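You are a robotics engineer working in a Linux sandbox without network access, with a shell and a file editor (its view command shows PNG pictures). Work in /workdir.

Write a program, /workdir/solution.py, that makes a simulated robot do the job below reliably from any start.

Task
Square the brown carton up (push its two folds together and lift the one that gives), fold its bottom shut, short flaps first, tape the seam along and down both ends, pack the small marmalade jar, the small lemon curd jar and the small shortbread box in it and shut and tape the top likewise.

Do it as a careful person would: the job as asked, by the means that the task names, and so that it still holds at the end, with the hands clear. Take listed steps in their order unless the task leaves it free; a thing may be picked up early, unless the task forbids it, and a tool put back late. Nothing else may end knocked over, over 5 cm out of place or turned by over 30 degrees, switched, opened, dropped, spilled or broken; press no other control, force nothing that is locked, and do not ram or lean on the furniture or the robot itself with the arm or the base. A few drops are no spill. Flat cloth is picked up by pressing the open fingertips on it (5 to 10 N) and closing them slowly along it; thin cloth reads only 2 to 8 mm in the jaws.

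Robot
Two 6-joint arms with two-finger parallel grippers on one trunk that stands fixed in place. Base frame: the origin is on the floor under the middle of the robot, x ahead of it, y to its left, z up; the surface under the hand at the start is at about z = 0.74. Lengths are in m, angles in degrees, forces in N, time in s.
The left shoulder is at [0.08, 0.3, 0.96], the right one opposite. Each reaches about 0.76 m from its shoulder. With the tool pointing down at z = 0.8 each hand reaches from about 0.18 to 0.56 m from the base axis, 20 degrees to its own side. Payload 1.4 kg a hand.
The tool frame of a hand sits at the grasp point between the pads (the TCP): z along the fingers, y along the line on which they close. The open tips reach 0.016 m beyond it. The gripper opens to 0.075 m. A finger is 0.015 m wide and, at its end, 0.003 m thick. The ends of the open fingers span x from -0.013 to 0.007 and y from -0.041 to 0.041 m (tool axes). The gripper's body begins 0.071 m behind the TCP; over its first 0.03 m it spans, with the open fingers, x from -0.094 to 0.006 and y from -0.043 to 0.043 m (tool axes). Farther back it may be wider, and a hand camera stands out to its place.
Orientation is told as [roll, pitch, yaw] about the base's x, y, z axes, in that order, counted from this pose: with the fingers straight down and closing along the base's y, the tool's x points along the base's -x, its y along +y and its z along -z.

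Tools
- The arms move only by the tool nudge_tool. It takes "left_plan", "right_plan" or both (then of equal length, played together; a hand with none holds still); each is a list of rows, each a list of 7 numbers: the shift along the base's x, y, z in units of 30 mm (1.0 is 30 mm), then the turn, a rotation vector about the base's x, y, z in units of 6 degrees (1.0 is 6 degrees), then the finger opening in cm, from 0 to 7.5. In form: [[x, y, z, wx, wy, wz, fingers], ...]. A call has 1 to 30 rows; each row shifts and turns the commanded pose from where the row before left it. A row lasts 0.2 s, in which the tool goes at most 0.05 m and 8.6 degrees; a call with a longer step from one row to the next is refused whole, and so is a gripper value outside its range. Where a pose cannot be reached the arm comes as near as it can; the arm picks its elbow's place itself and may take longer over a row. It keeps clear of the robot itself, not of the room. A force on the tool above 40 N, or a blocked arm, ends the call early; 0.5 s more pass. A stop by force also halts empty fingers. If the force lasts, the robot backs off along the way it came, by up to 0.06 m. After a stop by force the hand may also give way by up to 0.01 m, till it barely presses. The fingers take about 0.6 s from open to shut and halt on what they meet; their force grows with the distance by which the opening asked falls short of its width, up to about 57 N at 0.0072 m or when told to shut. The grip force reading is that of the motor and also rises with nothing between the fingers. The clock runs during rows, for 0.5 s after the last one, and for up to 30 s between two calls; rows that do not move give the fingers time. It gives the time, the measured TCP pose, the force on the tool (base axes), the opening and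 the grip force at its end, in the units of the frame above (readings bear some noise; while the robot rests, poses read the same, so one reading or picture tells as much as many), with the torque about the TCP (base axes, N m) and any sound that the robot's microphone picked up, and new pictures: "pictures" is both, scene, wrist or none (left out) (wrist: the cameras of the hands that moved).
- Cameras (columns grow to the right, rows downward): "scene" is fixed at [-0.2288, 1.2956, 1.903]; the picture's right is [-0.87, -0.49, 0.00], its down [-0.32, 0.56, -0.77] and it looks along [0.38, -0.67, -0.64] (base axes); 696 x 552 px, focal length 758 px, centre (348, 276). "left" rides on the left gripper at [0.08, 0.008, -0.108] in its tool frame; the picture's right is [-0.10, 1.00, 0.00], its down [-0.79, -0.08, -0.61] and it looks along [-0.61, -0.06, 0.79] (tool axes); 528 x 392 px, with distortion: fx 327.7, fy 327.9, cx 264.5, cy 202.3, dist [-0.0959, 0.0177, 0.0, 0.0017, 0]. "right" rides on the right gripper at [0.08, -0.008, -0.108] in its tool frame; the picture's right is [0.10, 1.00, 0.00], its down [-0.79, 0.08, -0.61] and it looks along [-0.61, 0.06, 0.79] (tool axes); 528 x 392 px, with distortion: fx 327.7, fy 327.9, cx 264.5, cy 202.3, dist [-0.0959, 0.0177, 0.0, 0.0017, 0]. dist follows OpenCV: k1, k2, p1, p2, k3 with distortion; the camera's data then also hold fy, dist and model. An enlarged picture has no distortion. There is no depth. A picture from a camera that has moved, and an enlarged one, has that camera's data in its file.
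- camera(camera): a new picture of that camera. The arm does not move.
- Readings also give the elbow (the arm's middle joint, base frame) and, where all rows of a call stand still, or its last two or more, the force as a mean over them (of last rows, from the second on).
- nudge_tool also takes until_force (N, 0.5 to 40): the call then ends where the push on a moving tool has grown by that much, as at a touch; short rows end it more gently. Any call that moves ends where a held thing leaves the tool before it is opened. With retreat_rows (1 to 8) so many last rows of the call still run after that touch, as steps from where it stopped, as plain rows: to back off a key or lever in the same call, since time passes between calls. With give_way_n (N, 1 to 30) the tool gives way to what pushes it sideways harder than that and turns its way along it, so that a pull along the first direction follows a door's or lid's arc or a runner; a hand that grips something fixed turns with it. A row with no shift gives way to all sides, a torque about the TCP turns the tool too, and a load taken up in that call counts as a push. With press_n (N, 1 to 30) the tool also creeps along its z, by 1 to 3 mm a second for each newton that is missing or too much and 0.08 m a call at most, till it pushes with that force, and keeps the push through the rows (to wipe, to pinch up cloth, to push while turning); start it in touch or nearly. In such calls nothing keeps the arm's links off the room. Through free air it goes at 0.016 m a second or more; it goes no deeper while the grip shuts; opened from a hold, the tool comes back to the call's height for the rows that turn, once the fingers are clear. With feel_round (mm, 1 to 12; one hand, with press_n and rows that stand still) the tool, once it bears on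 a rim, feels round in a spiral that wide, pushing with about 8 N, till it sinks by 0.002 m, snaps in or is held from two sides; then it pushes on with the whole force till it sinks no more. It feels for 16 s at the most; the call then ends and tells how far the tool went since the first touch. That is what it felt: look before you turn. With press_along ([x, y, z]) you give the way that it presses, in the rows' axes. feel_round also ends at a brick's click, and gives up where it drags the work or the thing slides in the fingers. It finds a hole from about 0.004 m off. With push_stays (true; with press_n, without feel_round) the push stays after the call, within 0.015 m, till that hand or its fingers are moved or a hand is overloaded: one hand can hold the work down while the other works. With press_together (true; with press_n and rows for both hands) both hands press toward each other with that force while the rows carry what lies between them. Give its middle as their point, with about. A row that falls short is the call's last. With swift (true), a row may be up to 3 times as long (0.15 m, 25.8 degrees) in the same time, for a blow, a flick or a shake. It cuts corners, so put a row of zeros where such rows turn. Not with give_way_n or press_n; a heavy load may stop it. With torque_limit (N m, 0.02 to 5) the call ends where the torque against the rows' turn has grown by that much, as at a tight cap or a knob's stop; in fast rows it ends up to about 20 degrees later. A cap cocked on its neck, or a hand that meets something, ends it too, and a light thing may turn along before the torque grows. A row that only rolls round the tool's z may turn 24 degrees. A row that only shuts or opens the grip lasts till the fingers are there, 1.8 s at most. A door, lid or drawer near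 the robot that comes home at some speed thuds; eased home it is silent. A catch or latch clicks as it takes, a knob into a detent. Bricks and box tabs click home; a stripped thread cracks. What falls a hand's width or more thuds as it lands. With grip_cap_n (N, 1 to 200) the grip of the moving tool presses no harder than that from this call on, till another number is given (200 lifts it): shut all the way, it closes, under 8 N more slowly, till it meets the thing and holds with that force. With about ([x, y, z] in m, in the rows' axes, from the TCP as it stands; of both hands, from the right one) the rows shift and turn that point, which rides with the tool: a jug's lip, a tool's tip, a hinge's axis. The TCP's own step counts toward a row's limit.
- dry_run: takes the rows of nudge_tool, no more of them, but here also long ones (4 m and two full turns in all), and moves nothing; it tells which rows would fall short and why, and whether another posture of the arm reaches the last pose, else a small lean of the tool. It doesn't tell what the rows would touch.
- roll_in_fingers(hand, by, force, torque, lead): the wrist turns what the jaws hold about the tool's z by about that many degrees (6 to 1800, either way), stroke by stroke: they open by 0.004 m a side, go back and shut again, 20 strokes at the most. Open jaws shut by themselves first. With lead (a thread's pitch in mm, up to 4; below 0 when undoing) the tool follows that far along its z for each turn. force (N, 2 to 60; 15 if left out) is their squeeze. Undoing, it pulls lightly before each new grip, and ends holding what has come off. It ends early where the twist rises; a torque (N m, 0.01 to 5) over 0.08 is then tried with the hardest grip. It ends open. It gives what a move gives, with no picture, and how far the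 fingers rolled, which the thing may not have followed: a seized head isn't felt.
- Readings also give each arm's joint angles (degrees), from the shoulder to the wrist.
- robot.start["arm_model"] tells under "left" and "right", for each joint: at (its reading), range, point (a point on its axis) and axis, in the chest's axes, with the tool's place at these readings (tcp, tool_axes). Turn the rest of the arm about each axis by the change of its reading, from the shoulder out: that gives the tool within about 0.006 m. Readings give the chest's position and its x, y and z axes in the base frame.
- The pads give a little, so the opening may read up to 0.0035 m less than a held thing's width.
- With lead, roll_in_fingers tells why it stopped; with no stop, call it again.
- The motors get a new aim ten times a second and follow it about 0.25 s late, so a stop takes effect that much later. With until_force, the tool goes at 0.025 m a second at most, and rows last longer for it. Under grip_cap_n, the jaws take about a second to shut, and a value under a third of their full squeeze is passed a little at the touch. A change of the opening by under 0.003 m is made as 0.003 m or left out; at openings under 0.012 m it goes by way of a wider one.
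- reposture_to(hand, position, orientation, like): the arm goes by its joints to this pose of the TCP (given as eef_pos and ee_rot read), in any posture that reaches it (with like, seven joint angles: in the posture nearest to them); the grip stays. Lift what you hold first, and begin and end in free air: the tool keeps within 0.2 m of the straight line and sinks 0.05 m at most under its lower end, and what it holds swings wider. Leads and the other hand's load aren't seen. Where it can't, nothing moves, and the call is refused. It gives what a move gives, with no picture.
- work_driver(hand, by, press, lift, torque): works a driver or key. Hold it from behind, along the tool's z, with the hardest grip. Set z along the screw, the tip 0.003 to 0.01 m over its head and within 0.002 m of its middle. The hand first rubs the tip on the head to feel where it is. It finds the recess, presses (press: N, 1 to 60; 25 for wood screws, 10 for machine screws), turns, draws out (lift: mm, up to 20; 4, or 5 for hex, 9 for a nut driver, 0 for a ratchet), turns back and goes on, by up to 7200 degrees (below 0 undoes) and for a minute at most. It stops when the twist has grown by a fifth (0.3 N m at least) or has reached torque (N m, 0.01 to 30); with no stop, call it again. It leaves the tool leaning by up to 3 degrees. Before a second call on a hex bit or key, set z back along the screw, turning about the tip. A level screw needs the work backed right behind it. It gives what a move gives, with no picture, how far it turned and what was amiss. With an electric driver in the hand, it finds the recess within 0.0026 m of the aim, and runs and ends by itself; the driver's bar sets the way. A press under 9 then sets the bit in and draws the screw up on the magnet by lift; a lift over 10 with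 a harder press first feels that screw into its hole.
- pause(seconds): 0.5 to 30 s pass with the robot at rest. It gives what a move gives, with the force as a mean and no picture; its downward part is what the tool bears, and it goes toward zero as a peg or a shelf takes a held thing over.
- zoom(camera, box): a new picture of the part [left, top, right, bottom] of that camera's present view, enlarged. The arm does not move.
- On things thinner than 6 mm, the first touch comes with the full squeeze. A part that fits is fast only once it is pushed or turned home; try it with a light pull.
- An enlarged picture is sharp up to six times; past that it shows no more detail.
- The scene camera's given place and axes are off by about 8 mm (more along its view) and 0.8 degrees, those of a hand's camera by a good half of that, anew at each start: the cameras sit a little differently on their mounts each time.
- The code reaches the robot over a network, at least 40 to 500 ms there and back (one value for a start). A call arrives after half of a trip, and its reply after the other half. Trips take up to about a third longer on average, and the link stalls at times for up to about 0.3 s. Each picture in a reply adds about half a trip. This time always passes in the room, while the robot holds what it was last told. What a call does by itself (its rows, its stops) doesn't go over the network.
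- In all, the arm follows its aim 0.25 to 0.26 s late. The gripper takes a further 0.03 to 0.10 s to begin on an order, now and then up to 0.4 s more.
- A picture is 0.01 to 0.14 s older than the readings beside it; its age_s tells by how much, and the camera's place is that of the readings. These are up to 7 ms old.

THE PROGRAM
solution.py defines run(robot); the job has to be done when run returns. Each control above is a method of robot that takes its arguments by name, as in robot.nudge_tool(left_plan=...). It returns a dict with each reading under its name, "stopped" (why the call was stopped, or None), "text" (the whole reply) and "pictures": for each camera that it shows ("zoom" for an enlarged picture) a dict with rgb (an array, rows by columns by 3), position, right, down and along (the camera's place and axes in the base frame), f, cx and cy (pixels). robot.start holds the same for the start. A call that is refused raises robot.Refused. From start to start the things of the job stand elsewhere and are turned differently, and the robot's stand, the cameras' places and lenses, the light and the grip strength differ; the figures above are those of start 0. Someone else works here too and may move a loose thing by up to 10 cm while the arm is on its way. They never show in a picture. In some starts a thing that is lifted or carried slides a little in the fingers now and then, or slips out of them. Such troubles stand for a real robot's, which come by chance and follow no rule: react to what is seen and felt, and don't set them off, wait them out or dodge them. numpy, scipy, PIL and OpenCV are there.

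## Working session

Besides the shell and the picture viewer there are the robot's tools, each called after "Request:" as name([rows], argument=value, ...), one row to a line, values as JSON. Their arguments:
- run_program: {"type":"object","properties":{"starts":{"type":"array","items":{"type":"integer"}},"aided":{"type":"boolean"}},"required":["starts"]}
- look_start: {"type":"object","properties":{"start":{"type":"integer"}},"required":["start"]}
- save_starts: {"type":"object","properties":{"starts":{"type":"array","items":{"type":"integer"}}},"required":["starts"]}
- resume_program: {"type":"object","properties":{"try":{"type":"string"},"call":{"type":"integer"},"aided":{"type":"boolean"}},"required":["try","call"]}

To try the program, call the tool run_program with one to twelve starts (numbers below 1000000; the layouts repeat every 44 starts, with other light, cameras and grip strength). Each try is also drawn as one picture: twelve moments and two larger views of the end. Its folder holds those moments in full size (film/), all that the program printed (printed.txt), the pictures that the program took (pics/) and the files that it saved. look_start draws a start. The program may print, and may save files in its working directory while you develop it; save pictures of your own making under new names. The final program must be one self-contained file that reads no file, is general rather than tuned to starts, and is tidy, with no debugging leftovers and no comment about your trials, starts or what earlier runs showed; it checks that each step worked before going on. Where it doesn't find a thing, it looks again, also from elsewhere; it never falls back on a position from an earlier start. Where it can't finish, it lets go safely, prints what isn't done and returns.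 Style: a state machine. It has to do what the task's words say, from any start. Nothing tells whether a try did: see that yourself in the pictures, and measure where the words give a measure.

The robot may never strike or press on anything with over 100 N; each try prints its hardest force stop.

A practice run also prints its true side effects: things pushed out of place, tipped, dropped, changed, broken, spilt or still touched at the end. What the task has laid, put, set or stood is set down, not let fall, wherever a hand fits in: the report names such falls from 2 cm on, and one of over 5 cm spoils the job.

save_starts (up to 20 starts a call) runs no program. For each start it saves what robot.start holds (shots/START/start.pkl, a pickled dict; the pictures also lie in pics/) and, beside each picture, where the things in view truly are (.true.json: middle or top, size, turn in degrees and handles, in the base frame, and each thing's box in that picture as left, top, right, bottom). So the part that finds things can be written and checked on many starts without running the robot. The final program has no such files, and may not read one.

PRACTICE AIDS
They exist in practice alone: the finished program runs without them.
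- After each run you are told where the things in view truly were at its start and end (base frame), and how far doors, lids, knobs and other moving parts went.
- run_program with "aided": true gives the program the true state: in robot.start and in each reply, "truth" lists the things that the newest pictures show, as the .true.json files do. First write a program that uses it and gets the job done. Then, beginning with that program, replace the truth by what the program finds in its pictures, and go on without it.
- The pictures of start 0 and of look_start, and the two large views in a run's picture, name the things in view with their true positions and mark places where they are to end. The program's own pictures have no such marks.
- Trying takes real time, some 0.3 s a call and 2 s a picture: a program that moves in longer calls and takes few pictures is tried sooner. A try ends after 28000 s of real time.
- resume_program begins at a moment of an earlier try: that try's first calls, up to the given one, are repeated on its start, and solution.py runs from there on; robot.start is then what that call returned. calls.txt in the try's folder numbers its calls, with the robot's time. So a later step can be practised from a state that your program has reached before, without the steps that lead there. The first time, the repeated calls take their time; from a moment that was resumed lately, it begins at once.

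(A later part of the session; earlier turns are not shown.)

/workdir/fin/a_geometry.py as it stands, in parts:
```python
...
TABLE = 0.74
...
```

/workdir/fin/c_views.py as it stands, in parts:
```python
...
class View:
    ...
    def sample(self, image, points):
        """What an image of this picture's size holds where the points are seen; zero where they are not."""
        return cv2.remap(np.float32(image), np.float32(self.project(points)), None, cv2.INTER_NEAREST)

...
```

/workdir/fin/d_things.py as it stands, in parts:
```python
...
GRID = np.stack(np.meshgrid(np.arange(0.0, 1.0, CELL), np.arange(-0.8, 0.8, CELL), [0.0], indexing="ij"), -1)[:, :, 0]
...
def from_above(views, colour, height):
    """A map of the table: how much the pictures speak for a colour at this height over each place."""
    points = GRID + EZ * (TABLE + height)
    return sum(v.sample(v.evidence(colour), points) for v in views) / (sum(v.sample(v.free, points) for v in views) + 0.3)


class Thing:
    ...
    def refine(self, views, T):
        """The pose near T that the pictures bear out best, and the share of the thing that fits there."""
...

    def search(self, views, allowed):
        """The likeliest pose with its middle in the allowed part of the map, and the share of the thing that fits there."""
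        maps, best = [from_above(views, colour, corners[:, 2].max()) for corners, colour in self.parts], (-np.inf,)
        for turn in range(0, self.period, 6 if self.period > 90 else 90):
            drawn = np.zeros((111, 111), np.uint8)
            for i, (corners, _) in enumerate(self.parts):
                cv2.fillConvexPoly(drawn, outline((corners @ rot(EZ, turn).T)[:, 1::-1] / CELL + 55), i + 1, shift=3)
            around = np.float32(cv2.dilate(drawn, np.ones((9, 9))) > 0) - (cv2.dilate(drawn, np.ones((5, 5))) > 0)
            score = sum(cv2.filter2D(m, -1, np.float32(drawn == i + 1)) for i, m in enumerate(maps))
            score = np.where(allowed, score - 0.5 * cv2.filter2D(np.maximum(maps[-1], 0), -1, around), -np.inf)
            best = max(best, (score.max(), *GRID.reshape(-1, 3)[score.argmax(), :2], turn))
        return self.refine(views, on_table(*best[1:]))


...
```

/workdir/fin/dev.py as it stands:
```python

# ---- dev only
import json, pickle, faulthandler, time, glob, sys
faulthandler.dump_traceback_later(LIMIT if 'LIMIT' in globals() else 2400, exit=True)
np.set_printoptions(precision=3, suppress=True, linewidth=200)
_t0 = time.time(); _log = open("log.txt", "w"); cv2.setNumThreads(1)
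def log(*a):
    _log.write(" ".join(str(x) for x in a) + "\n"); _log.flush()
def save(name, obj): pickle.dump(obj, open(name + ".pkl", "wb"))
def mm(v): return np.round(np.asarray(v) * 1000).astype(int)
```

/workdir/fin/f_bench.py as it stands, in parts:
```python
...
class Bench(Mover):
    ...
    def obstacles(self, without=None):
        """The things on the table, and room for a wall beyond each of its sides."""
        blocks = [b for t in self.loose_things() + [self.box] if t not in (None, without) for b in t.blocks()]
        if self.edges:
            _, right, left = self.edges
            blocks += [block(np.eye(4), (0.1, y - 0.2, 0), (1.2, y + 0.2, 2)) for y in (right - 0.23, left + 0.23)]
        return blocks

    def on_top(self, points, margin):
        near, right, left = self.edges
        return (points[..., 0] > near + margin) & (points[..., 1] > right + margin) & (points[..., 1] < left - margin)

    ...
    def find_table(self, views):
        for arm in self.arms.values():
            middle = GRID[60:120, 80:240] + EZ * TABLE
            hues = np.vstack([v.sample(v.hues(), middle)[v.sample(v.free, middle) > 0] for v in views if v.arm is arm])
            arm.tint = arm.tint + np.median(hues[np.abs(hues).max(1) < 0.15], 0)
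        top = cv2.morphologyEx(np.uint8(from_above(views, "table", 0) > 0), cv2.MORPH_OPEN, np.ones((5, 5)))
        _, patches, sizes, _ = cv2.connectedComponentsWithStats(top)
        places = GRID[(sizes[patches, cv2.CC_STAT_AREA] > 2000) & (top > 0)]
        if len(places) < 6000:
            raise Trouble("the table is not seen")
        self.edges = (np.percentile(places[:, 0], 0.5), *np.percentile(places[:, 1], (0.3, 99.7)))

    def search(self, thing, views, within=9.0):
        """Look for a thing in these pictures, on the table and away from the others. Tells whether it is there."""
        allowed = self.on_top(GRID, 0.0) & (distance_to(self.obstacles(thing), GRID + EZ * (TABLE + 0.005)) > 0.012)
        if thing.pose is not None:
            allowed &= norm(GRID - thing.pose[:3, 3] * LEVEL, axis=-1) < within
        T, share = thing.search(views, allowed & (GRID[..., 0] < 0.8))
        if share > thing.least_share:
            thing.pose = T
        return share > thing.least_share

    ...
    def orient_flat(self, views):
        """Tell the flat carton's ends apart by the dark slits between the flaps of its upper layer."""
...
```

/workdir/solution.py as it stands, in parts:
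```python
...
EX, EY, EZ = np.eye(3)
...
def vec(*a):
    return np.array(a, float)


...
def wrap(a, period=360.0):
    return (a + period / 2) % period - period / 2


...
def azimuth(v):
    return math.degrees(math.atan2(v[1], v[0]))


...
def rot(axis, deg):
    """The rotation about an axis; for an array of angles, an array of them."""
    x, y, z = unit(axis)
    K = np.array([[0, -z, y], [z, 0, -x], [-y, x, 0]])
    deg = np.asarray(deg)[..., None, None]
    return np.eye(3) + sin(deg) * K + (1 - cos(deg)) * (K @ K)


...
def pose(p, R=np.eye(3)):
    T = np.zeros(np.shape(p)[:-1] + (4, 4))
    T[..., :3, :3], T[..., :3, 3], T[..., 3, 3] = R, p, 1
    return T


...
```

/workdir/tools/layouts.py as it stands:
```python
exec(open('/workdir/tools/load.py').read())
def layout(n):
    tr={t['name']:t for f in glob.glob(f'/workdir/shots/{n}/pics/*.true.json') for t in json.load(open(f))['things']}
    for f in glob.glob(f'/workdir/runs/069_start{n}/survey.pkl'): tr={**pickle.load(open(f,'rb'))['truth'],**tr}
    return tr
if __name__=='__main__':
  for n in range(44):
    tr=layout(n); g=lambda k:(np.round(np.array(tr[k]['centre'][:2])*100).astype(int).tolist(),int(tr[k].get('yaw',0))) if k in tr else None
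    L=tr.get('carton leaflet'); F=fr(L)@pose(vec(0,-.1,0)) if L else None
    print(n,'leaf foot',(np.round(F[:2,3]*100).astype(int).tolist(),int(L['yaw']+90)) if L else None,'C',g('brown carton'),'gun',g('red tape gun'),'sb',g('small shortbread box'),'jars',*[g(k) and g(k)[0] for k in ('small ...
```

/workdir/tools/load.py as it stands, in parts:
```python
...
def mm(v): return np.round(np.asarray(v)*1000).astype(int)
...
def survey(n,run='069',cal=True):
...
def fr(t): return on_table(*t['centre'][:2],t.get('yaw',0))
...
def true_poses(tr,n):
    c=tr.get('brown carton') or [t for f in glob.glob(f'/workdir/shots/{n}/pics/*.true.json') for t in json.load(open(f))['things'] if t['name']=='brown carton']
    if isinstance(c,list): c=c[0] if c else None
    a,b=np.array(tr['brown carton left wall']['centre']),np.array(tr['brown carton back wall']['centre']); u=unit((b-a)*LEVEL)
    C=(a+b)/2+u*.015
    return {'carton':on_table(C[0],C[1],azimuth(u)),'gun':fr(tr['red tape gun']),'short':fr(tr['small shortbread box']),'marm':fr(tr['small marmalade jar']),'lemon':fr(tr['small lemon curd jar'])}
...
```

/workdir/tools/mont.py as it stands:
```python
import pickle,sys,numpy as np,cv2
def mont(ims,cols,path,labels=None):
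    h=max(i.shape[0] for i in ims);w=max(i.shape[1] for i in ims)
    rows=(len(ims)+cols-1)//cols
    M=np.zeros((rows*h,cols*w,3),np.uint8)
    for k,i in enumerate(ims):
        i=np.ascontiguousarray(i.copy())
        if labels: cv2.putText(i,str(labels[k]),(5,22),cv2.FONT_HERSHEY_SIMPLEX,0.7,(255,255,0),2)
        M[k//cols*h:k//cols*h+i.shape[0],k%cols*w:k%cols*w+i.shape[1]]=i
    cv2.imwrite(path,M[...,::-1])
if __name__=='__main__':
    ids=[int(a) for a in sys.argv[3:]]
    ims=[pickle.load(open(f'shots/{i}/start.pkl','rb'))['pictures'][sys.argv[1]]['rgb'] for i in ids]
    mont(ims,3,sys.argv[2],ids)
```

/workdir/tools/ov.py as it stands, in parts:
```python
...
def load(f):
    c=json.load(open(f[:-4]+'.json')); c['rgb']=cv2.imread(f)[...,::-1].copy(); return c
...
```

```bash
cd /workdir; sed -n 301,600p fin/g_job.py
```

```text
        if box.skew > 3:
            corner = tip(vec(-LONG - 0.002, -0.055, -0.022), rot(EX, 15) @ leaning(EX, 52))
            self.travel(grip=0, settle=0.003, left=frame @ shifted(corner, -EX * (0.025 + 2 * SHORT * sin(box.skew))))
            self.move(step=0.008, left=frame @ corner)
            self.move(step=0.02, left=placed(frame, [shifted(corner, -EX * 0.025), on_short_flap("left", 0, gap=0.02)]))
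            self.settle(["left"], 0.003, 1)
        else:
            self.travel(grip=0, settle=0.003, left=frame @ on_short_flap("left", 0, gap=0.02)[0])
        box.place, box.skew = vec(*frame[:2, 3], box.place[2]), 0.0
        self.move(step=0.012, left=placed(frame, [on_short_flap("left", a, min(3, a / 7)) for a in (0, 15, 30, 45, 60, 75, 90, 100)]))
        self.move(left=placed(frame, [on_short_flap("left", 75, gap=0.01), shifted(on_short_flap("left", 50, gap=0.02)[0], vec(-0.06, 0, 0.02))]))
        box.flaps["left"] = 53.0
        self.unpinch("right")
        self.see_box()
        if box.flaps["left"] < 35:
            raise Trouble("the left flap has not folded")

    def crease_left(self):
        """Squeeze the left flap right round against its wall, so that it springs back no further than level."""
        box, frame = self.box, self.box.frame()
        first = min(box.flaps["left"] - 3, 60)
        above, _, opening = creasing(first, aside=EZ * 0.03)
        self.travel(grip=opening, settle=0.003, left=frame @ above)
        self.move(step=0.012, left=placed(frame, [creasing(first), creasing(70, 2), *(creasing(angle, 3) for angle in (90, 105, 120, 135))]))
        self.move(step=0.004, rest=2, loose=True, left=placed(frame, [creasing(150, 1), creasing(160), creasing(172)]))
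        self.move(step=0.02, loose=True, left=placed(frame, [*map(creasing, (150, 130, 105)), creasing(80, aside=EZ * 0.01), creasing(80, aside=vec(-0.02, 0, 0.045))]))
        box.flaps["left"] = 90.0
        self.see_box()
        if box.flaps["left"] < 75:
            raise Trouble("the left flap springs back")

    def fold_right(self):
        """With the left hand holding the back flap, fold the right flap in and trap it under the back flap."""
        box = self.box
        frame, first = box.back_frame(), box.flaps["back"] if box.flaps["back"] > 12 else 0.0

        def held(angle, down=5.0):
            return pinching(-0.085, 0.05, 74, angle), -EZ * down

        T = frame @ held(first)[0]
        self.travel(grip=5, settle=0.003, left=shifted(T, -0.06 * T[:3, 2]))
        self.move(step=0.02, left=T)
        self.pinch("left")
        if box.flaps["right"] < 75 or first < 25:
            box.place = self.folding_place() if not self.near(box.place, self.folding_place(), 0.02, 8) else vec(*frame[:2, 3], box.place[2])
            frame = box.frame()
            self.move(step=0.012, deg=3, left=placed(frame, [held(0, 2), held(0, 4)]))
            box.flaps["back"] = 0.0
            self.see_box(["right"])
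            seen, first = box.frame(), max(0.0, box.flaps["right"] - 10)
            self.travel(grip=0, settle=0.003, right=seen @ on_short_flap("right", first, gap=0.02)[0])
            self.move(step=0.015, right=placed(seen, [on_short_flap("right", a, min(a / 15, 2 + a / 35)) for a in np.linspace(first, 100, 8)]))
            self.move(step=0.012, left=placed(frame, [held(angle) for angle in (15, 30, 44)]))
            self.move(right=[shifted(self.goal("right"), seen[:3, :3] @ way) for way in (vec(0, -0.015, 0.03), vec(0.01, -0.015, 0.085), vec(0.07, -0.08, 0.09))])
        box.place, box.flaps["back"], box.flaps["right"] = self.taping_place(), 40.0, 88.0
        self.pinch_frame = box.frame()
        self.move(step=0.01, deg=3, left=placed(self.pinch_frame, [held(44, 2.5), held(44)]))
        self.see_box(["right"])
        if box.flaps["right"] < 60 or box.flaps["back"] < 20:
            raise Trouble("the right flap is not held down")

    def fold_long(self):
        """Fold the front flap down with the right hand, then the back flap with the left, which ends up holding both."""
        box, frame = self.box, self.box.frame()
        first = max(0.0, box.flaps["front"] - 8)
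        self.travel(grip=0, settle=0.003, right=frame @ on_front_flap(first, gap=0.02)[0])
        pushes = placed(frame, [on_front_flap(a, np.interp(a, (0, 15, 30, 75, 90), (0, 3, 5, 8, 11))) for a in np.linspace(first, 90, 7)])
        hold, across = self.goal("left"), frame[:3, 1]

        def braced(T, push):
            force = -0.8 * across * (push @ across)
            return hold, np.r_[force - EZ * 7, np.cross((tip_of(T) - tip_of(hold)) * LEVEL, force)]

        self.move(step=0.012, left=[braced(*push) for push in pushes], right=pushes)
        if self.miss("right")[2] > 0.012:
            raise Trouble("the front flap does not go down")
        eased_off = self.pinch_frame @ pinching(-0.085, 0.05, 74, 25)
        self.move(step=0.012, left=(eased_off, -EZ))
        self.unpinch("left", 3)
        self.move(left=shifted(eased_off, -0.055 * eased_off[:3, 2]))
        box.flaps.update(front=90.0, back=25.0)
        self.travel(grip=4.6, left=frame @ shifted(across_seam(22, gap=0.015), EZ * 0.02))
        self.move(left=frame @ across_seam(22, gap=0.01))
        self.settle(["left"], 0.003, 1)
        front = self.goal("right")
        left = [(across_seam(angle, -10), pushing("back", angle) * force) for angle, force in ((22, 0), (32, 2), (45, 5), (60, 7), (75, 9))]
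        left += [(across_seam(90, -8), vec(0, -2, -11)), (across_seam(90), -EZ * 16)]
        right = [(front, across * force - EZ * 10) for force in (0, 0, 2, 3, 2)] + [(front, -EZ * 8)]
        self.move(step=0.012, left=placed(frame, left), right=right)
        if self.miss("left")[2] > 0.012:
            raise Trouble("the back flap does not go down")
        self.move(right=[front, shifted(front, EZ * 0.03), shifted(front, frame[:3, :3] @ vec(0.07, -0.03, 0.05))])
        self.move(deg=3, left=(frame @ across_seam(90, slant=35), -EZ * 15))
        box.flaps["back"], self.holding["left"] = 90.0, "seam"
        self.see_box(["right"])
        if min(box.flaps["front"], box.flaps["back"]) < 70:
            raise Trouble("the long flaps are not both down")

    # Taping

    def tape(self):
        """Lay a strip up the right end and along the seam while the left hand holds the carton, and cut it beyond the left end."""
        box, gun = self.box, self.gun
        if not self.takes(gun, [TAPING_GRIP]):
            return self.stage_gun()
        self.lift(gun, *self.takes(gun, [TAPING_GRIP])[0])
        self.move(right=eased("right", shifted(self.goal("right"), EZ * 0.08)))
        if not self.holding["left"]:
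            self.see_box(["left"])
            T = box.frame() @ tip(vec(-0.075, 0, 0.004), leaning(EX, 30))
            self.travel(grip=4.6, left=shifted(T, EZ * 0.025))
            self.move(step=0.01, left=[(T, -EZ * 2), (T, -EZ * 14)])
            self.holding["left"] = "seam"
        frame, hold = box.frame(), self.goal("left")

        def roll(stations, braces=(), step=0.006, rest=0):
            holder = {"left": [(hold, frame[:3, 0] * force - EZ * 14) for force in braces]} if braces else {}
            self.move(step=step, rest=rest, right=placed(frame, stations), **holder)
            return apply(inv(frame) @ self.at("right") @ inv(TAPING_GRIP), ROLLER) * vec(-1, 1, 1) - EZ * 0.002

        self.travel(right=frame @ taping(-0.17, -0.03, 5)[0])
        roll([taping(-0.14, -0.052, 5)], step=0.015)
        self.settle(["right"])
        self.heard = ""
        wall = roll([taping(-0.116, -0.052, 5), taping(-0.112, -0.052, 5, 6)], (0, 3), rest=1)[0]
        if not -0.135 < wall < -0.09:
            raise Trouble("the roller does not meet the carton's end")
        roll([taping(wall - 0.003, -0.01, 8, 6), taping(wall - 0.003, 0.012, 12, 4), taping(wall + 0.012, 0.028, 15, 1), taping(wall + 0.03, 0.028, 20)], (3, 2, 0))
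        top = min(roll([taping(wall + 0.03, 0.012, 22), taping(wall + 0.03, 0.012, 22, 1, 6)])[2], 0.03)
        if min(top, roll([taping(wall + 0.055, top, 30, 1, 6)])[2]) < -0.008:
            raise Trouble("the roller is not on the carton's top")
        self.move(step=0.04, deg=8, left=[hold, *(shifted(hold, frame[:3, :3] @ way) for way in (vec(-0.03, 0, 0.02), vec(-0.16, 0, 0.06)))])
        self.holding["left"] = None
        self.travel(left=REST["left"])
        roll([taping(wall + 0.11, top, 40, 0, 6), taping(wall + 0.2, top, 45, 0, 6), taping(wall + 0.225, top, 45, 0, 2), taping(wall + 0.226, top - 0.047, 45)], step=0.008)
        for slant in (25, 10, -5):
            if "snap" not in self.heard:
                roll([taping(wall + 0.231, top - 0.047, slant)], step=0.03)
        roll([taping(0.15, 0, 15), taping(0.15, 0.07, 15), taping(-0.1, 0.09, 15)], step=0.04)
        self.set_down(gun, self.gun_rest)
        views = self.see_box()
        if not self.tape_seen(views):
            raise Trouble("the strip has not been laid whole")
        box.taped["right"] = True
        if not box.taped["left"]:
            box.swap_ends()

    def tape_seen(self, views):
        return "rip" in self.heard and min(self.box.flaps["front"], self.box.flaps["back"]) > 75

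    def steer(self):
        """Turn and shift the shut carton by two opposite corners, as far toward its goal as one stroke goes."""
        box, goal = self.box, self.steering_goal()
        if all(box.taped.values()) and abs(wrap(goal[2] - box.place[2])) > 90:
            box.swap_ends()
        turn = (goal[2] - box.place[2] + 120) % 360 - 120
        way, options = math.copysign(1, turn), []
        for diagonal, bearing in ((-9.6, box.place[2] + 45), (9.6, box.place[2] - 45)):
            bearing = 90 + wrap(bearing - 90, 180)
            stroke = way * np.clip(47 - way * (bearing - 90), 0, abs(turn))
            options.append((abs(stroke) - 100 * (abs(bearing - 90) > 55) - abs(bearing - 90) / 99, diagonal, bearing, stroke))
        _, diagonal, bearing, stroke = max(options)
        tall = box.depth == TALL
        end = vec(*(goal[:2] if stroke == turn else (min(0.345 if tall else 0.37, self.spot - 0.145), 0)), box.place[2] + stroke)

        def stations(hand, share, gap, height=-0.038, force=0.0):
            at = bearing + share * stroke
            foot = vec(*(box.place + share * (end - box.place))[:2], TABLE)
            return shifted(round_corner(hand, at, diagonal, box.depth + height, gap), foot), -SIDE[hand] * force * heading(at + diagonal)

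        force, shares = 2.5 if tall else 4.0, np.linspace(0, 1, 3 + int(abs(stroke) / 12))
        self.travel(grip=6, **{h: stations(h, 0, 0.02, 0.02)[0] for h in HANDS})
        self.move(**{h: stations(h, 0, 0.016) for h in HANDS})
        self.move(step=0.01, rest=1, loose=True, **{h: [stations(h, 0, 0), stations(h, 0, 0, force=force)] for h in HANDS})
        self.move(step=0.02, deg=7, loose=True, **{h: [stations(h, share, 0, force=force) for share in shares[1:]] for h in HANDS})
        self.move(step=0.02, loose=True, **{h: [stations(h, 1, 0.003), stations(h, 1, 0.016), stations(h, 1, 0.02, 0.02)] for h in HANDS})
        box.place = end
        self.see_box()

    def roll_over(self):
        """Clamp the carton between both hands and roll it away onto its back wall."""
        box = self.box
        end = vec(min(0.41, self.spot - 0.105), 0, box.place[2])

        def stations(hand, angle, gap=0.0, back=0.0, force=0.0):
            foot = on_table(*(box.place + (end - box.place) * angle / 90))
            return placed(foot, (on_end_corner(hand, angle, gap, back), SIDE[hand] * EX * force))

        self.travel(grip=6, settle=0.004, **{h: stations(h, 0, 0.016, 0.008)[0] for h in HANDS})
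        self.move(step=0.01, rest=1, loose=True, **{h: [stations(h, 0), stations(h, 0, force=8)] for h in HANDS})
        self.move(step=0.015, deg=5, loose=True, **{h: [stations(h, angle, force=8) for angle in (10, 22, 35, 45, 60, 75, 90)] for h in HANDS})
        self.move(step=0.02, deg=8, loose=True, **{h: [stations(h, 90, *off) for off in ((0.002, 0), (0.012, 0.012), (0.025, 0.05))] for h in HANDS})
        taped, self.box = box, Box((*apply(on_table(*end), -0.0125 * EY)[:2], end[2]), LOW, True)
        views = self.see_box()
        if taped.match(views)[0] > agreement(views, self.box.shape(self.box.numbers()))[0]:
            self.box = taped
            raise Trouble("the carton has not rolled over")

    # Packing

    def packing_grip(self, thing):
        return item_grip(thing, 0 if thing.period > 90 else 10)

    def pack(self):
        """Put the next item in, first fetching it nearer if it cannot be taken with the fingers upright."""
        box, thing = self.box, next(t for t in self.items if t not in self.packed)
        hand, grip = thing.hand, self.packing_grip(thing)
        ways = self.takes(thing, [grip])
        if not ways:
            return self.shift_item(thing, self.obstacles(thing), 0.04, True)
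        self.lift(thing, *ways[0])
        self.see_box([OTHER[hand]])
        places = placed(on_table(*box.place), packing_way(thing, len(self.packed) - 1))
        path = [eased(hand, T @ grip) for T in places]
        self.travel(settle=0.003, **{hand: path[0]})
        if not self.still_held(thing):
            raise Trouble(f"the {thing.name} has slipped")
        self.move(step=0.015, **{hand: path[1:-1]})
        self.move(step=0.008, loose=True, **{hand: path[-1]})
        self.release(thing, thing.width * 100 + (1.0 if thing.period > 90 else 1.9))
        self.packed.append(thing)
        thing.pose = on_table(*places[-1][:2, 3], box.place[2]) @ pose(EZ * 0.008)
        above = eased(hand, shifted(path[0], box.frame()[:3, 1] * 0.04 * (hand == "left")))
        self.move(step=0.025, loose=True, **{hand: [shifted(path[-1], places[-1][:3, 2] * 0.04), path[1], path[0], (above, 0 * EZ, 7.5)]})
        seen = thing.refine([self.view(hand)], thing.pose)[1] > thing.least_share / 2
        views = self.see_box()
        if not seen and self.search(thing, views + self.survey_views()):
            self.packed.remove(thing)
            raise Trouble(f"the {thing.name} is not in the carton")

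    # Ending

    def return_gun(self):
        """Put the gun back where it lay, changing the grip on the way, and see that it is there."""
        if not self.takes(self.gun, self.carrying_grips()):
            return self.lay_gun_across([TAPING_GRIP], CARRYING_GRIP)
        self.shift(self.gun, self.carrying_grips(), [shifted(self.gun_home, vec(x, y, 0)) for y in (0, -0.012, -0.024) for x in (0, -0.015, 0.015)])
        self.find(self.gun, self.look(self.gun.pose[:3, 3], ["right"], (60, 70, 50)), ["right"])

    def take_stock(self):
        """See afresh how the carton lies."""
        self.unsure = False
        if self.box is not None and self.box.lying and self.box.depth == TALL:
            views = self.look(self.box.middle())
            T, share = self.flat.refine(views, self.flat.pose)
            if share > 0.6 and agreement(views, [(apply(T, self.flat.parts[0][0]), "card")])[0] > self.box.match(views)[0]:
                self.flat.pose, self.box = T, None
                raise Trouble("the carton is still flat")
        if self.box is not None:
            self.see_box()

    def let_go(self):
        """Set down what the hands carry, open them and take them clear."""
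        self.unsure = self.box is not None
        for hand in HANDS[::-1]:
            thing = self.holding[hand]
            for action in (self.put_by, self.withdraw, self.rise, self.withdraw):
                try:
                    action(hand, thing)
                except (Trouble, self.robot.Refused):
                    continue
                if action == self.withdraw:
                    break

    def put_by(self, hand, thing):
        if isinstance(thing, Thing):
            if self.still_held(thing):
                self.rise(hand, thing)
                return self.set_down(thing, self.gun_rest if thing is self.gun else thing.pose)
            thing.pose = on_table(*self.at(hand)[:2, 3], azimuth(thing.pose[:3, 0]))
        self.arms[hand].carry()
        if thing:
            self.unpinch(hand)

    def rise(self, hand, _):
        self.move(loose=True, **{hand: eased(hand, shifted(self.goal(hand), EZ * 0.07))})

    def withdraw(self, hand, _):
        self.travel(**{hand: REST[hand]})


def run(robot):
    Job(robot).run()
```

```bash
cd /workdir; cat > mk.sh <<'E'
#!/bin/bash
cat fin/[a-g]_*.py fin/dev.py "$@" > solution.py; python3 -m py_compile solution.py; grep -n "while " solution.py; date
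E
cat > tools/per.py <<'E'
exec(open('/workdir/tools/load.py').read())
class R: Refused=KeyError
for n in map(int,sys.argv[1:]):
    arms,V,tr,pts=survey(n); r=R(); r.start=pickle.load(open(f'/workdir/shots/{n}/start.pkl','rb'))
    J=Job(r); J.arms=arms; views=V[2:]; t=time.time(); J.find_table(views); tp=true_poses(tr,n)
    L=tr['carton leaflet']; tp['leaf']=fr(L)@pose(vec(0,-.1,0),rot(EZ,90))
    out=[n,np.round(J.edges,2)]
    for k,th in zip(('carton','leaf','gun','short','lemon','marm'),(J.flat,J.leaflet,J.gun,*J.items)):
        ok=J.search(th,views)
        if ok and k=='carton': J.orient_flat(views)
        out+=[k,(mm(th.pose[:2,3]-tp[k][:2,3]).tolist(),int(round(wrap(azimuth(th.pose[:3,0])-azimuth(tp[k][:3,0]),360 if k=='carton' else th.period))),round(th.refine(views,th.pose)[1],2)) if ok else 'MISSING']
    print(*out,round(time.time()-t,1),flush=True)
E
python3 tools/per.py 0 1 2 3 4 5 > /tmp/a.txt 2>&1 & python3 tools/per.py 6 7 8 9 10 11 > /tmp/b.txt 2>&1; wait; cat /tmp/a.txt /tmp/b.txt
```

```text
0 [ 0.15 -0.54  0.74] carton ([-8, 6], 0, 0.95) leaf ([-2, -5], 0, 0.85) gun ([-7, -2], -1, 0.83) short ([-8, 1], 3, 0.62) lemon ([-2, 0], 4, 0.47) marm ([-3, -1], 6, 0.37) 8.3
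1 [ 0.2  -0.69  0.59] carton ([-2, -5], 0, 0.92) leaf ([3, -2], 0, 0.78) gun ([-5, -1], -2, 0.74) short ([-4, -1], -2, 0.63) lemon ([1, -2], -15, 0.44) marm ([3, -1], -5, 0.42) 6.4
2 [ 0.14 -0.54  0.73] carton ([-8, -1], 0, 0.96) leaf ([-5, -6], 0, 0.93) gun ([-9, -6], 1, 0.87) short ([-7, -5], 0, 0.36) lemon ([-4, -3], -1, 0.56) marm ([-315, 356], 5, 0.91) 7.4
3 [ 0.15 -0.54  0.74] carton ([-3, 5], 1, 0.89) leaf ([0, 2], 0, 0.9) gun ([-1, 0], 1, 0.88) short ([-2, 0], 0, 0.63) lemon ([-3, 3], -1, 0.6) marm ([-3, 3], -9, 0.57) 7.3
4 [ 0.2  -0.59  0.7 ] carton ([-6, 5], -1, 0.9) leaf ([-154, -673], -88, 0.74) gun ([-9, -2], -1, 0.9) short ([-9, -1], 1, 0.51) lemon MISSING marm ([-1, 2], 4, 0.74) 7.7
5 [ 0.24 -0.68  0.59] carton ([-2, -4], 0, 0.92) leaf ([-454, 165], -173, 0.75) gun ([-7, -3], -1, 0.65) short ([-5, -4], 0, 0.71) lemon ([2, -6], -9, 0.49) marm ([6, -3], -4, 0.49) 5.8
6 [ 0.15 -0.59  0.69] carton ([-7, 4], 1, 0.91) leaf ([-1, 1], 1, 0.88) gun ([-1, 2], 0, 0.87) short ([-1, 1], 0, 0.69) lemon ([-5, 2], -12, 0.32) marm ([-3, 2], 8, 0.77) 7.7
7 [ 0.25 -0.64  0.64] carton ([-8, 3], 0, 0.9) leaf ([-8, -3], 1, 0.84) gun ([-4, 3], 1, 0.79) short ([-4, 3], 0, 0.85) lemon ([-8, 4], -11, 0.62) marm ([-6, 3], 2, 0.88) 7.3
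8 [ 0.2  -0.65  0.63] carton ([-6, -4], 0, 0.91) leaf ([-4, -6], 0, 0.73) gun ([-7, -7], 0, 0.8) short ([-6, -6], 0, 0.75) lemon ([-3, -4], -10, 0.53) marm ([-5, -3], -1, 0.39) 5.6
9 [ 0.25 -0.67  0.6 ] carton ([-5, 1], 1, 0.93) leaf ([-3, -4], 0, 0.79) gun ([-9, -1], 0, 0.75) short ([-7, 1], -2, 0.73) lemon ([-5, 5], -15, 0.52) marm ([-2, 3], -9, 0.61) 5.8
10 [ 0.25 -0.63  0.65] carton ([-6, 4], 0, 0.9) leaf ([-155, 84], 178, 0.74) gun ([-8, 3], 0, 0.74) short ([-8, 3], -1, 0.62) lemon MISSING marm MISSING 6.0
11 [ 0.2  -0.58  0.69] carton ([-2, 8], 0, 0.83) leaf ([-1, 9], 0, 0.84) gun ([1, 5], 0, 0.87) short ([-1, 4], 0, 0.76) lemon ([-2, 0], -11, 0.27) marm ([0, 1], -3, 0.71) 6.5
```

```bash
cd /workdir; python3 tools/layouts.py; cat > /tmp/top.py <<'E'
exec(open('/workdir/tools/load.py').read())
class R: Refused=KeyError
ims=[]
for n in (2,4,5,10):
    arms,V,tr,pts=survey(n); r=R(); r.start=pickle.load(open(f'/workdir/shots/{n}/start.pkl','rb'))
    J=Job(r); J.arms=arms; views=V[2:]; J.find_table(views)
    P=GRID+EZ*TABLE
    rgb=sum(v.sample(v.rgb*v.free[...,None],P) for v in views)/(sum(v.sample(v.free,P) for v in views)[...,None]+1e-3)
    m=from_above(views,'table',0)
    ims+=[np.uint8(rgb)[::-1,::-1],np.uint8(np.dstack([m]*3)*127+128)[::-1,::-1]]
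im=np.vstack([np.hstack(ims[:4]),np.hstack(ims[4:])]); cv2.imwrite('/workdir/view/m.png',cv2.resize(im,None,fx=1.1,fy=1.1)[...,::-1])
E
python3 /tmp/top.py
```

```text
0 leaf foot ([63, 16], 2) C ([39, 17], -84) gun ([46, -30], 12) sb ([25, -12], 3) jars [46, 47] [31, 44]
1 leaf foot ([67, 2], -1) C ([40, -1], -84) gun ([44, -44], 3) sb ([43, -31], 155) jars [41, 29] [57, 19]
2 leaf foot ([58, 20], -5) C ([30, 12], -80) gun ([41, -32], 9) sb ([49, -15], 170) jars [46, 41] [31, 41]
3 leaf foot ([63, 9], 1) C ([43, 20], -119) gun ([45, -29], 5) sb ([29, -14], 32) jars [47, 40] [27, 47]
4 leaf foot ([68, 7], -2) C ([43, 15], -120) gun ([42, -36], 10) sb ([34, -20], 159) jars [59, 25] [45, 41]
5 leaf foot ([70, 2], -8) C ([41, 3], -108) gun ([58, -45], 1) sb ([54, -32], 8) jars [41, 29] [61, 21]
6 leaf foot ([62, 10], 0) C ([40, 18], -76) gun ([37, -35], -14) sb ([45, -17], -5) jars [26, 32] [54, 28]
7 leaf foot ([68, 16], -15) C ([49, 10], -99) gun ([56, -41], 13) sb ([45, -22], 152) jars [42, 27] [43, 37]
8 leaf foot ([66, 4], 2) C ([38, 7], -78) gun ([44, -36], 6) sb ([44, -23], -9) jars [58, 8] [44, 24]
9 leaf foot ([67, -5], -17) C ([44, 5], -73) gun ([50, -44], 9) sb ([44, -26], -123) jars [47, 24] [67, 22]
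10 leaf foot ([71, -4], 4) C ([44, 8], -89) gun ([56, -41], 3) sb ([52, -24], 161) jars [54, 33] [64, -4]
11 leaf foot ([68, 3], 2) C ([39, 12], -54) gun ([40, -36], 6) sb ([41, -20], 2) jars [34, 34] [45, 31]
12 leaf foot None C ([39, 18], -102) gun None sb ([44, -20], 0) jars [42, 42] [70, 32]
13 leaf foot None C ([38, 4], -83) gun None sb ([62, -11], -59) jars [60, 29] [47, 21]
14 leaf foot ([51, 9], -17) C ([28, 6], -118) gun ([43, -39], 9) sb ([47, -23], -174) jars [26, 29] [38, 28]
15 leaf foot ([59, 14], -5) C ([42, 14], -92) gun ([36, -36], 15) sb ([46, -17], -167) jars [28, 38] [32, 30]
16 leaf foot None C ([41, 9], -77) gun ([40, -33], 6) sb ([47, -18], 16) jars [51, 27] [32, 32]
17 leaf foot None C ([42, 7], -95) gun ([53, -29], 3) sb ([57, -13], 68) jars [40, 38] [52, 44]
18 leaf foot None C ([46, 3], -100) gun None sb ([41, -31], 3) jars [55, 35] [58, 22]
19 leaf foot None C ([39, 15], -102) gun None sb ([26, -13], 28) jars [23, 24] [42, 38]
20 leaf foot None C ([33, 8], 14) gun None sb ([42, -14], -28) jars [59, 36] [43, 26]
21 leaf foot None C ([47, 17], -95) gun ([47, -27], 8) sb ([46, -14], 178) jars [31, 39] [42, 38]
22 leaf foot ([47, 0], -5) C ([26, -4], -74) gun ([29, -53], 7) sb ([39, -36], -140) jars [36, 29] [23, 15]
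23 leaf foot ([61, -18], -9) C ([38, 5], -101) gun None sb ([33, -36], -12) jars [39, 21] [57, 24]
24 leaf foot None C ([38, 8], -116) gun None sb ([45, -20], 3) jars [38, 33] [54, 26]
25 leaf foot None C ([41, -3], -90) gun None sb ([36, -33], -170) jars [59, 6] [49, 15]
26 leaf foot None C ([40, 13], -82) gun ([53, -35], 0) sb ([53, -20], 28) jars [55, 28] [43, 30]
27 leaf foot ([59, 2], 1) C ([35, 0], -74) gun ([43, -47], 6) sb ([52, -33], 16) jars [39, 20] [49, 21]
28 leaf foot ([50, -1], -5) C ([34, 5], -88) gun None sb ([36, -28], 1) jars [28, 22] [64, 26]
29 leaf foot None C ([41, -9], -14) gun ([54, -51], 13) sb ([44, -33], 15) jars [46, 12] [59, 21]
30 leaf foot ([61, 7], 0) C ([45, 10], -86) gun ([35, -43], 4) sb ([37, -21], -45) jars [29, 27] [36, 27]
31 leaf foot None C ([35, -5], -93) gun None sb ([36, -34], 178) jars [39, 18] [30, 23]
32 leaf foot None C ([50, 7], -95) gun None sb ([51, -22], -27) jars [37, 25] [59, 31]
33 leaf foot None C ([45, 1], -108) gun None sb ([55, -31], -168) jars [66, 19] [55, 20]
34 leaf foot ([54, 6], -7) C ([30, 25], -78) gun ([36, -32], 6) sb ([28, -6], 86) jars [45, 39] [27, 43]
35 leaf foot None C None gun ([42, -48], 3) sb ([36, -22], -8) jars [36, 16] [46, 20]
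36 leaf foot ([47, 3], -14) C ([31, 16], -113) gun ([34, -36], 25) sb ([26, -16], 9) jars [31, 33] [40, 31]
37 leaf foot None C ([47, 2], -78) gun None sb ([39, -30], -21) jars [38, 32] [43, 21]
38 leaf foot None C ([45, 23], -85) gun None sb ([44, -12], -19) jars [43, 45] [63, 34]
39 leaf foot None C ([40, 14], -80) gun None sb ([39, -17], 167) jars [56, 28] [57, 38]
40 leaf foot ([57, 20], 5) C ([37, 14], -84) gun ([39, -28], 7) sb ([30, -16], -2) jars [26, 38] [44, 34]
41 leaf foot None C ([39, 0], -119) gun None sb ([43, -30], 21) jars [38, 17] [41, 31]
42 leaf foot ([53, 1], 5) C None gun ([30, -48], -4) sb ([26, -28], 50) jars [28, 18] [42, 16]
43 leaf foot ([54, 1], -6) C ([33, -4], -107) gun ([44, -52], -4) sb ([29, -34], -2) jars [28, 19] [44, 28]
```

View /workdir/view/m.png

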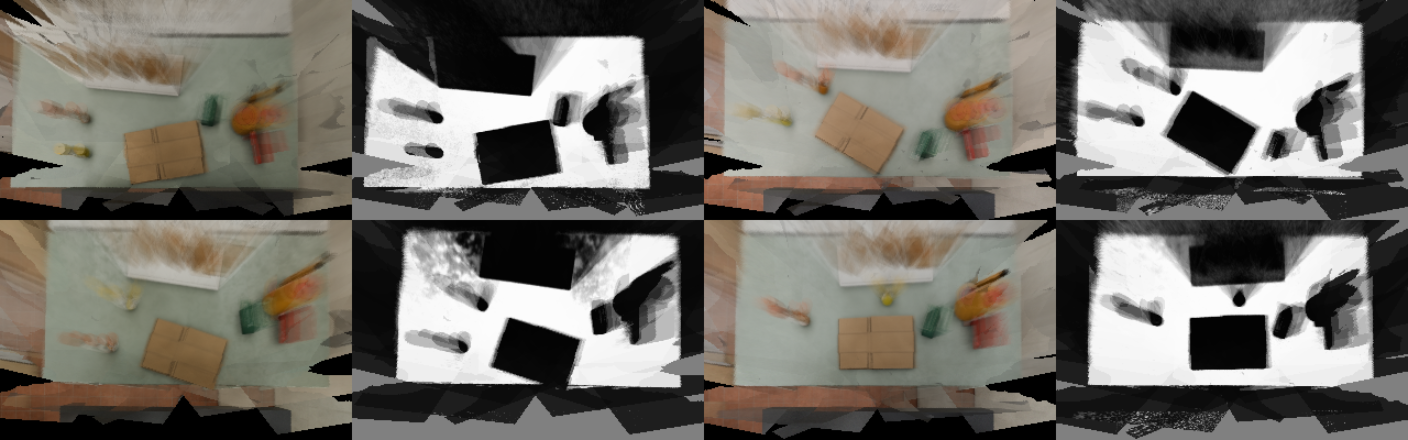

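```bash
cd /workdir; python3 - <<'E'
import re
def sub(f,a,b,c=1):
    s=open(f).read(); assert s.count(a)>=1,(f,a); open(f,'w').write(s.replace(a,b) if c==0 else s.replace(a,b,c))
sub('fin/d_things.py','''    def search(self, views, allowed):
        """The likeliest pose with its middle in the allowed part of the map, and the share of the thing that fits there."""''','''    def search(self, views, allowed, most_turn):
        """The likeliest pose with its middle in the allowed part of the map, and the share of the thing that fits there."""''')
sub('fin/d_things.py','for turn in range(0, self.period, 6 if self.period > 90 else 90):','for turn in range(-most_turn, most_turn, 6) if self.period > 90 else [0]:')
sub('fin/f_bench.py','''        near, right, left = self.edges
        return (points[..., 0] > near + margin) & (points[..., 1] > right + margin) & (points[..., 1] < left - margin)''','''        return ((points[..., :2] > self.edges[0] + margin) & (points[..., :2] < self.edges[1] - margin)).all(-1)''')
sub('fin/f_bench.py','''            _, right, left = self.edges
''','''            right, left = self.edges[:, 1]
''')
sub('fin/f_bench.py','        if self.edges:\n','        if self.edges is not None:\n')
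sub('fin/f_bench.py','self.edges = (np.percentile(places[:, 0], 0.5), *np.percentile(places[:, 1], (0.3, 99.7)))','self.edges = np.percentile(places[:, :2], (0.4, 99.6), axis=0)')
sub('fin/f_bench.py','allowed = self.on_top(GRID, 0.0) &','allowed = self.on_top(GRID, 0.1 if thing is self.leaflet else 0.04) &')
sub('fin/f_bench.py','''thing.search(views, allowed & (GRID[..., 0] < 0.8))
        if share > thing.least_share:
            thing.pose = T
        return share > thing.least_share''','''thing.search(views, allowed, 42 if thing is self.leaflet else thing.period // 2)
        found = share > thing.least_share and self.on_top(T[:3, 3], 0.015)
        thing.pose = T if found else thing.pose
        return found''')
E
cat > tools/sub.py <<'E'
def sub(f,a,b,c=1):
    f=f if '/' in f else __import__('glob').glob(f'/workdir/fin/{f}_*.py')[0]
    s=open(f).read(); assert s.count(a)>=1,(f,a); assert c==0 or s.count(a)==1,('many',f,a); open(f,'w').write(s.replace(a,b))
E
sed -i 's/np.round(J.edges,2)/np.round(J.edges,2).tolist()/' tools/per.py
python3 tools/per.py 0 1 2 3 4 5 > /tmp/a.txt 2>&1 & python3 tools/per.py 6 7 8 9 10 11 > /tmp/b.txt 2>&1; wait; cat /tmp/a.txt /tmp/b.txt
```

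```text
0 [[0.14, -0.54], [0.83, 0.74]] carton ([-8, 6], 0, 0.95) leaf ([-2, -5], 0, 0.85) gun ([-7, -2], -1, 0.83) short ([-8, 1], 3, 0.62) lemon ([-2, 0], 4, 0.47) marm ([-3, -1], 6, 0.37) 6.1
1 [[0.2, -0.68], [0.89, 0.59]] carton ([-2, -5], 0, 0.92) leaf ([3, -2], 0, 0.78) gun ([-5, -1], -2, 0.74) short ([-4, -1], -2, 0.63) lemon ([1, -2], -15, 0.44) marm ([3, -1], -5, 0.42) 4.9
2 [[0.14, -0.54], [0.82, 0.73]] carton ([-8, -1], 0, 0.96) leaf ([-5, -6], 0, 0.93) gun ([-9, -6], 1, 0.87) short ([-7, -5], 0, 0.36) lemon ([-4, -3], -1, 0.56) marm ([-5, -3], 5, 0.31) 5.0
3 [[0.14, -0.54], [0.84, 0.74]] carton ([-3, 5], 1, 0.89) leaf ([0, 2], 0, 0.9) gun ([-1, 0], 1, 0.88) short ([-2, 0], 0, 0.63) lemon ([-3, 3], -1, 0.6) marm ([-3, 3], -9, 0.57) 4.9
4 [[0.2, -0.59], [0.9, 0.7]] carton ([-6, 5], -1, 0.9) leaf ([3, 0], -1, 0.6) gun ([-9, -2], -1, 0.9) short ([-9, -1], 1, 0.51) lemon ([-1, 2], -9, 0.36) marm ([-1, 2], 4, 0.74) 5.4
5 [[0.24, -0.68], [0.92, 0.58]] carton ([-2, -4], 0, 0.92) leaf ([-3, -22], 0, 0.85) gun ([-7, -3], -1, 0.65) short ([-5, -4], 0, 0.71) lemon ([2, -6], -9, 0.49) marm ([6, -3], -4, 0.49) 5.3
6 [[0.15, -0.59], [0.84, 0.69]] carton ([-7, 4], 1, 0.91) leaf ([-1, 1], 1, 0.88) gun ([-1, 2], 0, 0.87) short ([-1, 1], 0, 0.69) lemon ([-5, 2], -12, 0.32) marm ([-3, 2], 8, 0.77) 6.9
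7 [[0.24, -0.63], [0.92, 0.64]] carton ([-8, 3], 0, 0.9) leaf ([-8, -3], 1, 0.84) gun ([-4, 3], 1, 0.79) short ([-4, 3], 0, 0.85) lemon ([-8, 4], -11, 0.62) marm ([-6, 3], 2, 0.88) 4.8
8 [[0.2, -0.64], [0.88, 0.63]] carton ([-6, -4], 0, 0.91) leaf ([-4, -6], 0, 0.73) gun ([-7, -7], 0, 0.8) short ([-6, -6], 0, 0.75) lemon ([-3, -4], -10, 0.53) marm ([-5, -3], -1, 0.39) 5.2
9 [[0.25, -0.67], [0.94, 0.6]] carton ([-5, 1], 1, 0.93) leaf ([-3, -4], 0, 0.79) gun ([-9, -1], 0, 0.75) short ([-7, 1], -2, 0.73) lemon ([-5, 5], -15, 0.52) marm ([-2, 3], -9, 0.61) 5.0
10 [[0.25, -0.63], [0.92, 0.64]] carton ([-6, 4], 0, 0.9) leaf ([-11, 4], -1, 0.68) gun ([-8, 3], 0, 0.74) short ([-8, 3], -1, 0.62) lemon ([-10, 1], 9, 0.7) marm ([-5, 6], 13, 0.4) 5.3
11 [[0.2, -0.58], [0.89, 0.69]] carton ([-2, 8], 0, 0.83) leaf ([-1, 9], 0, 0.84) gun ([1, 5], 0, 0.87) short ([-1, 4], 0, 0.76) lemon ([-2, 0], -11, 0.27) marm ([0, 1], -3, 0.71) 5.1
```

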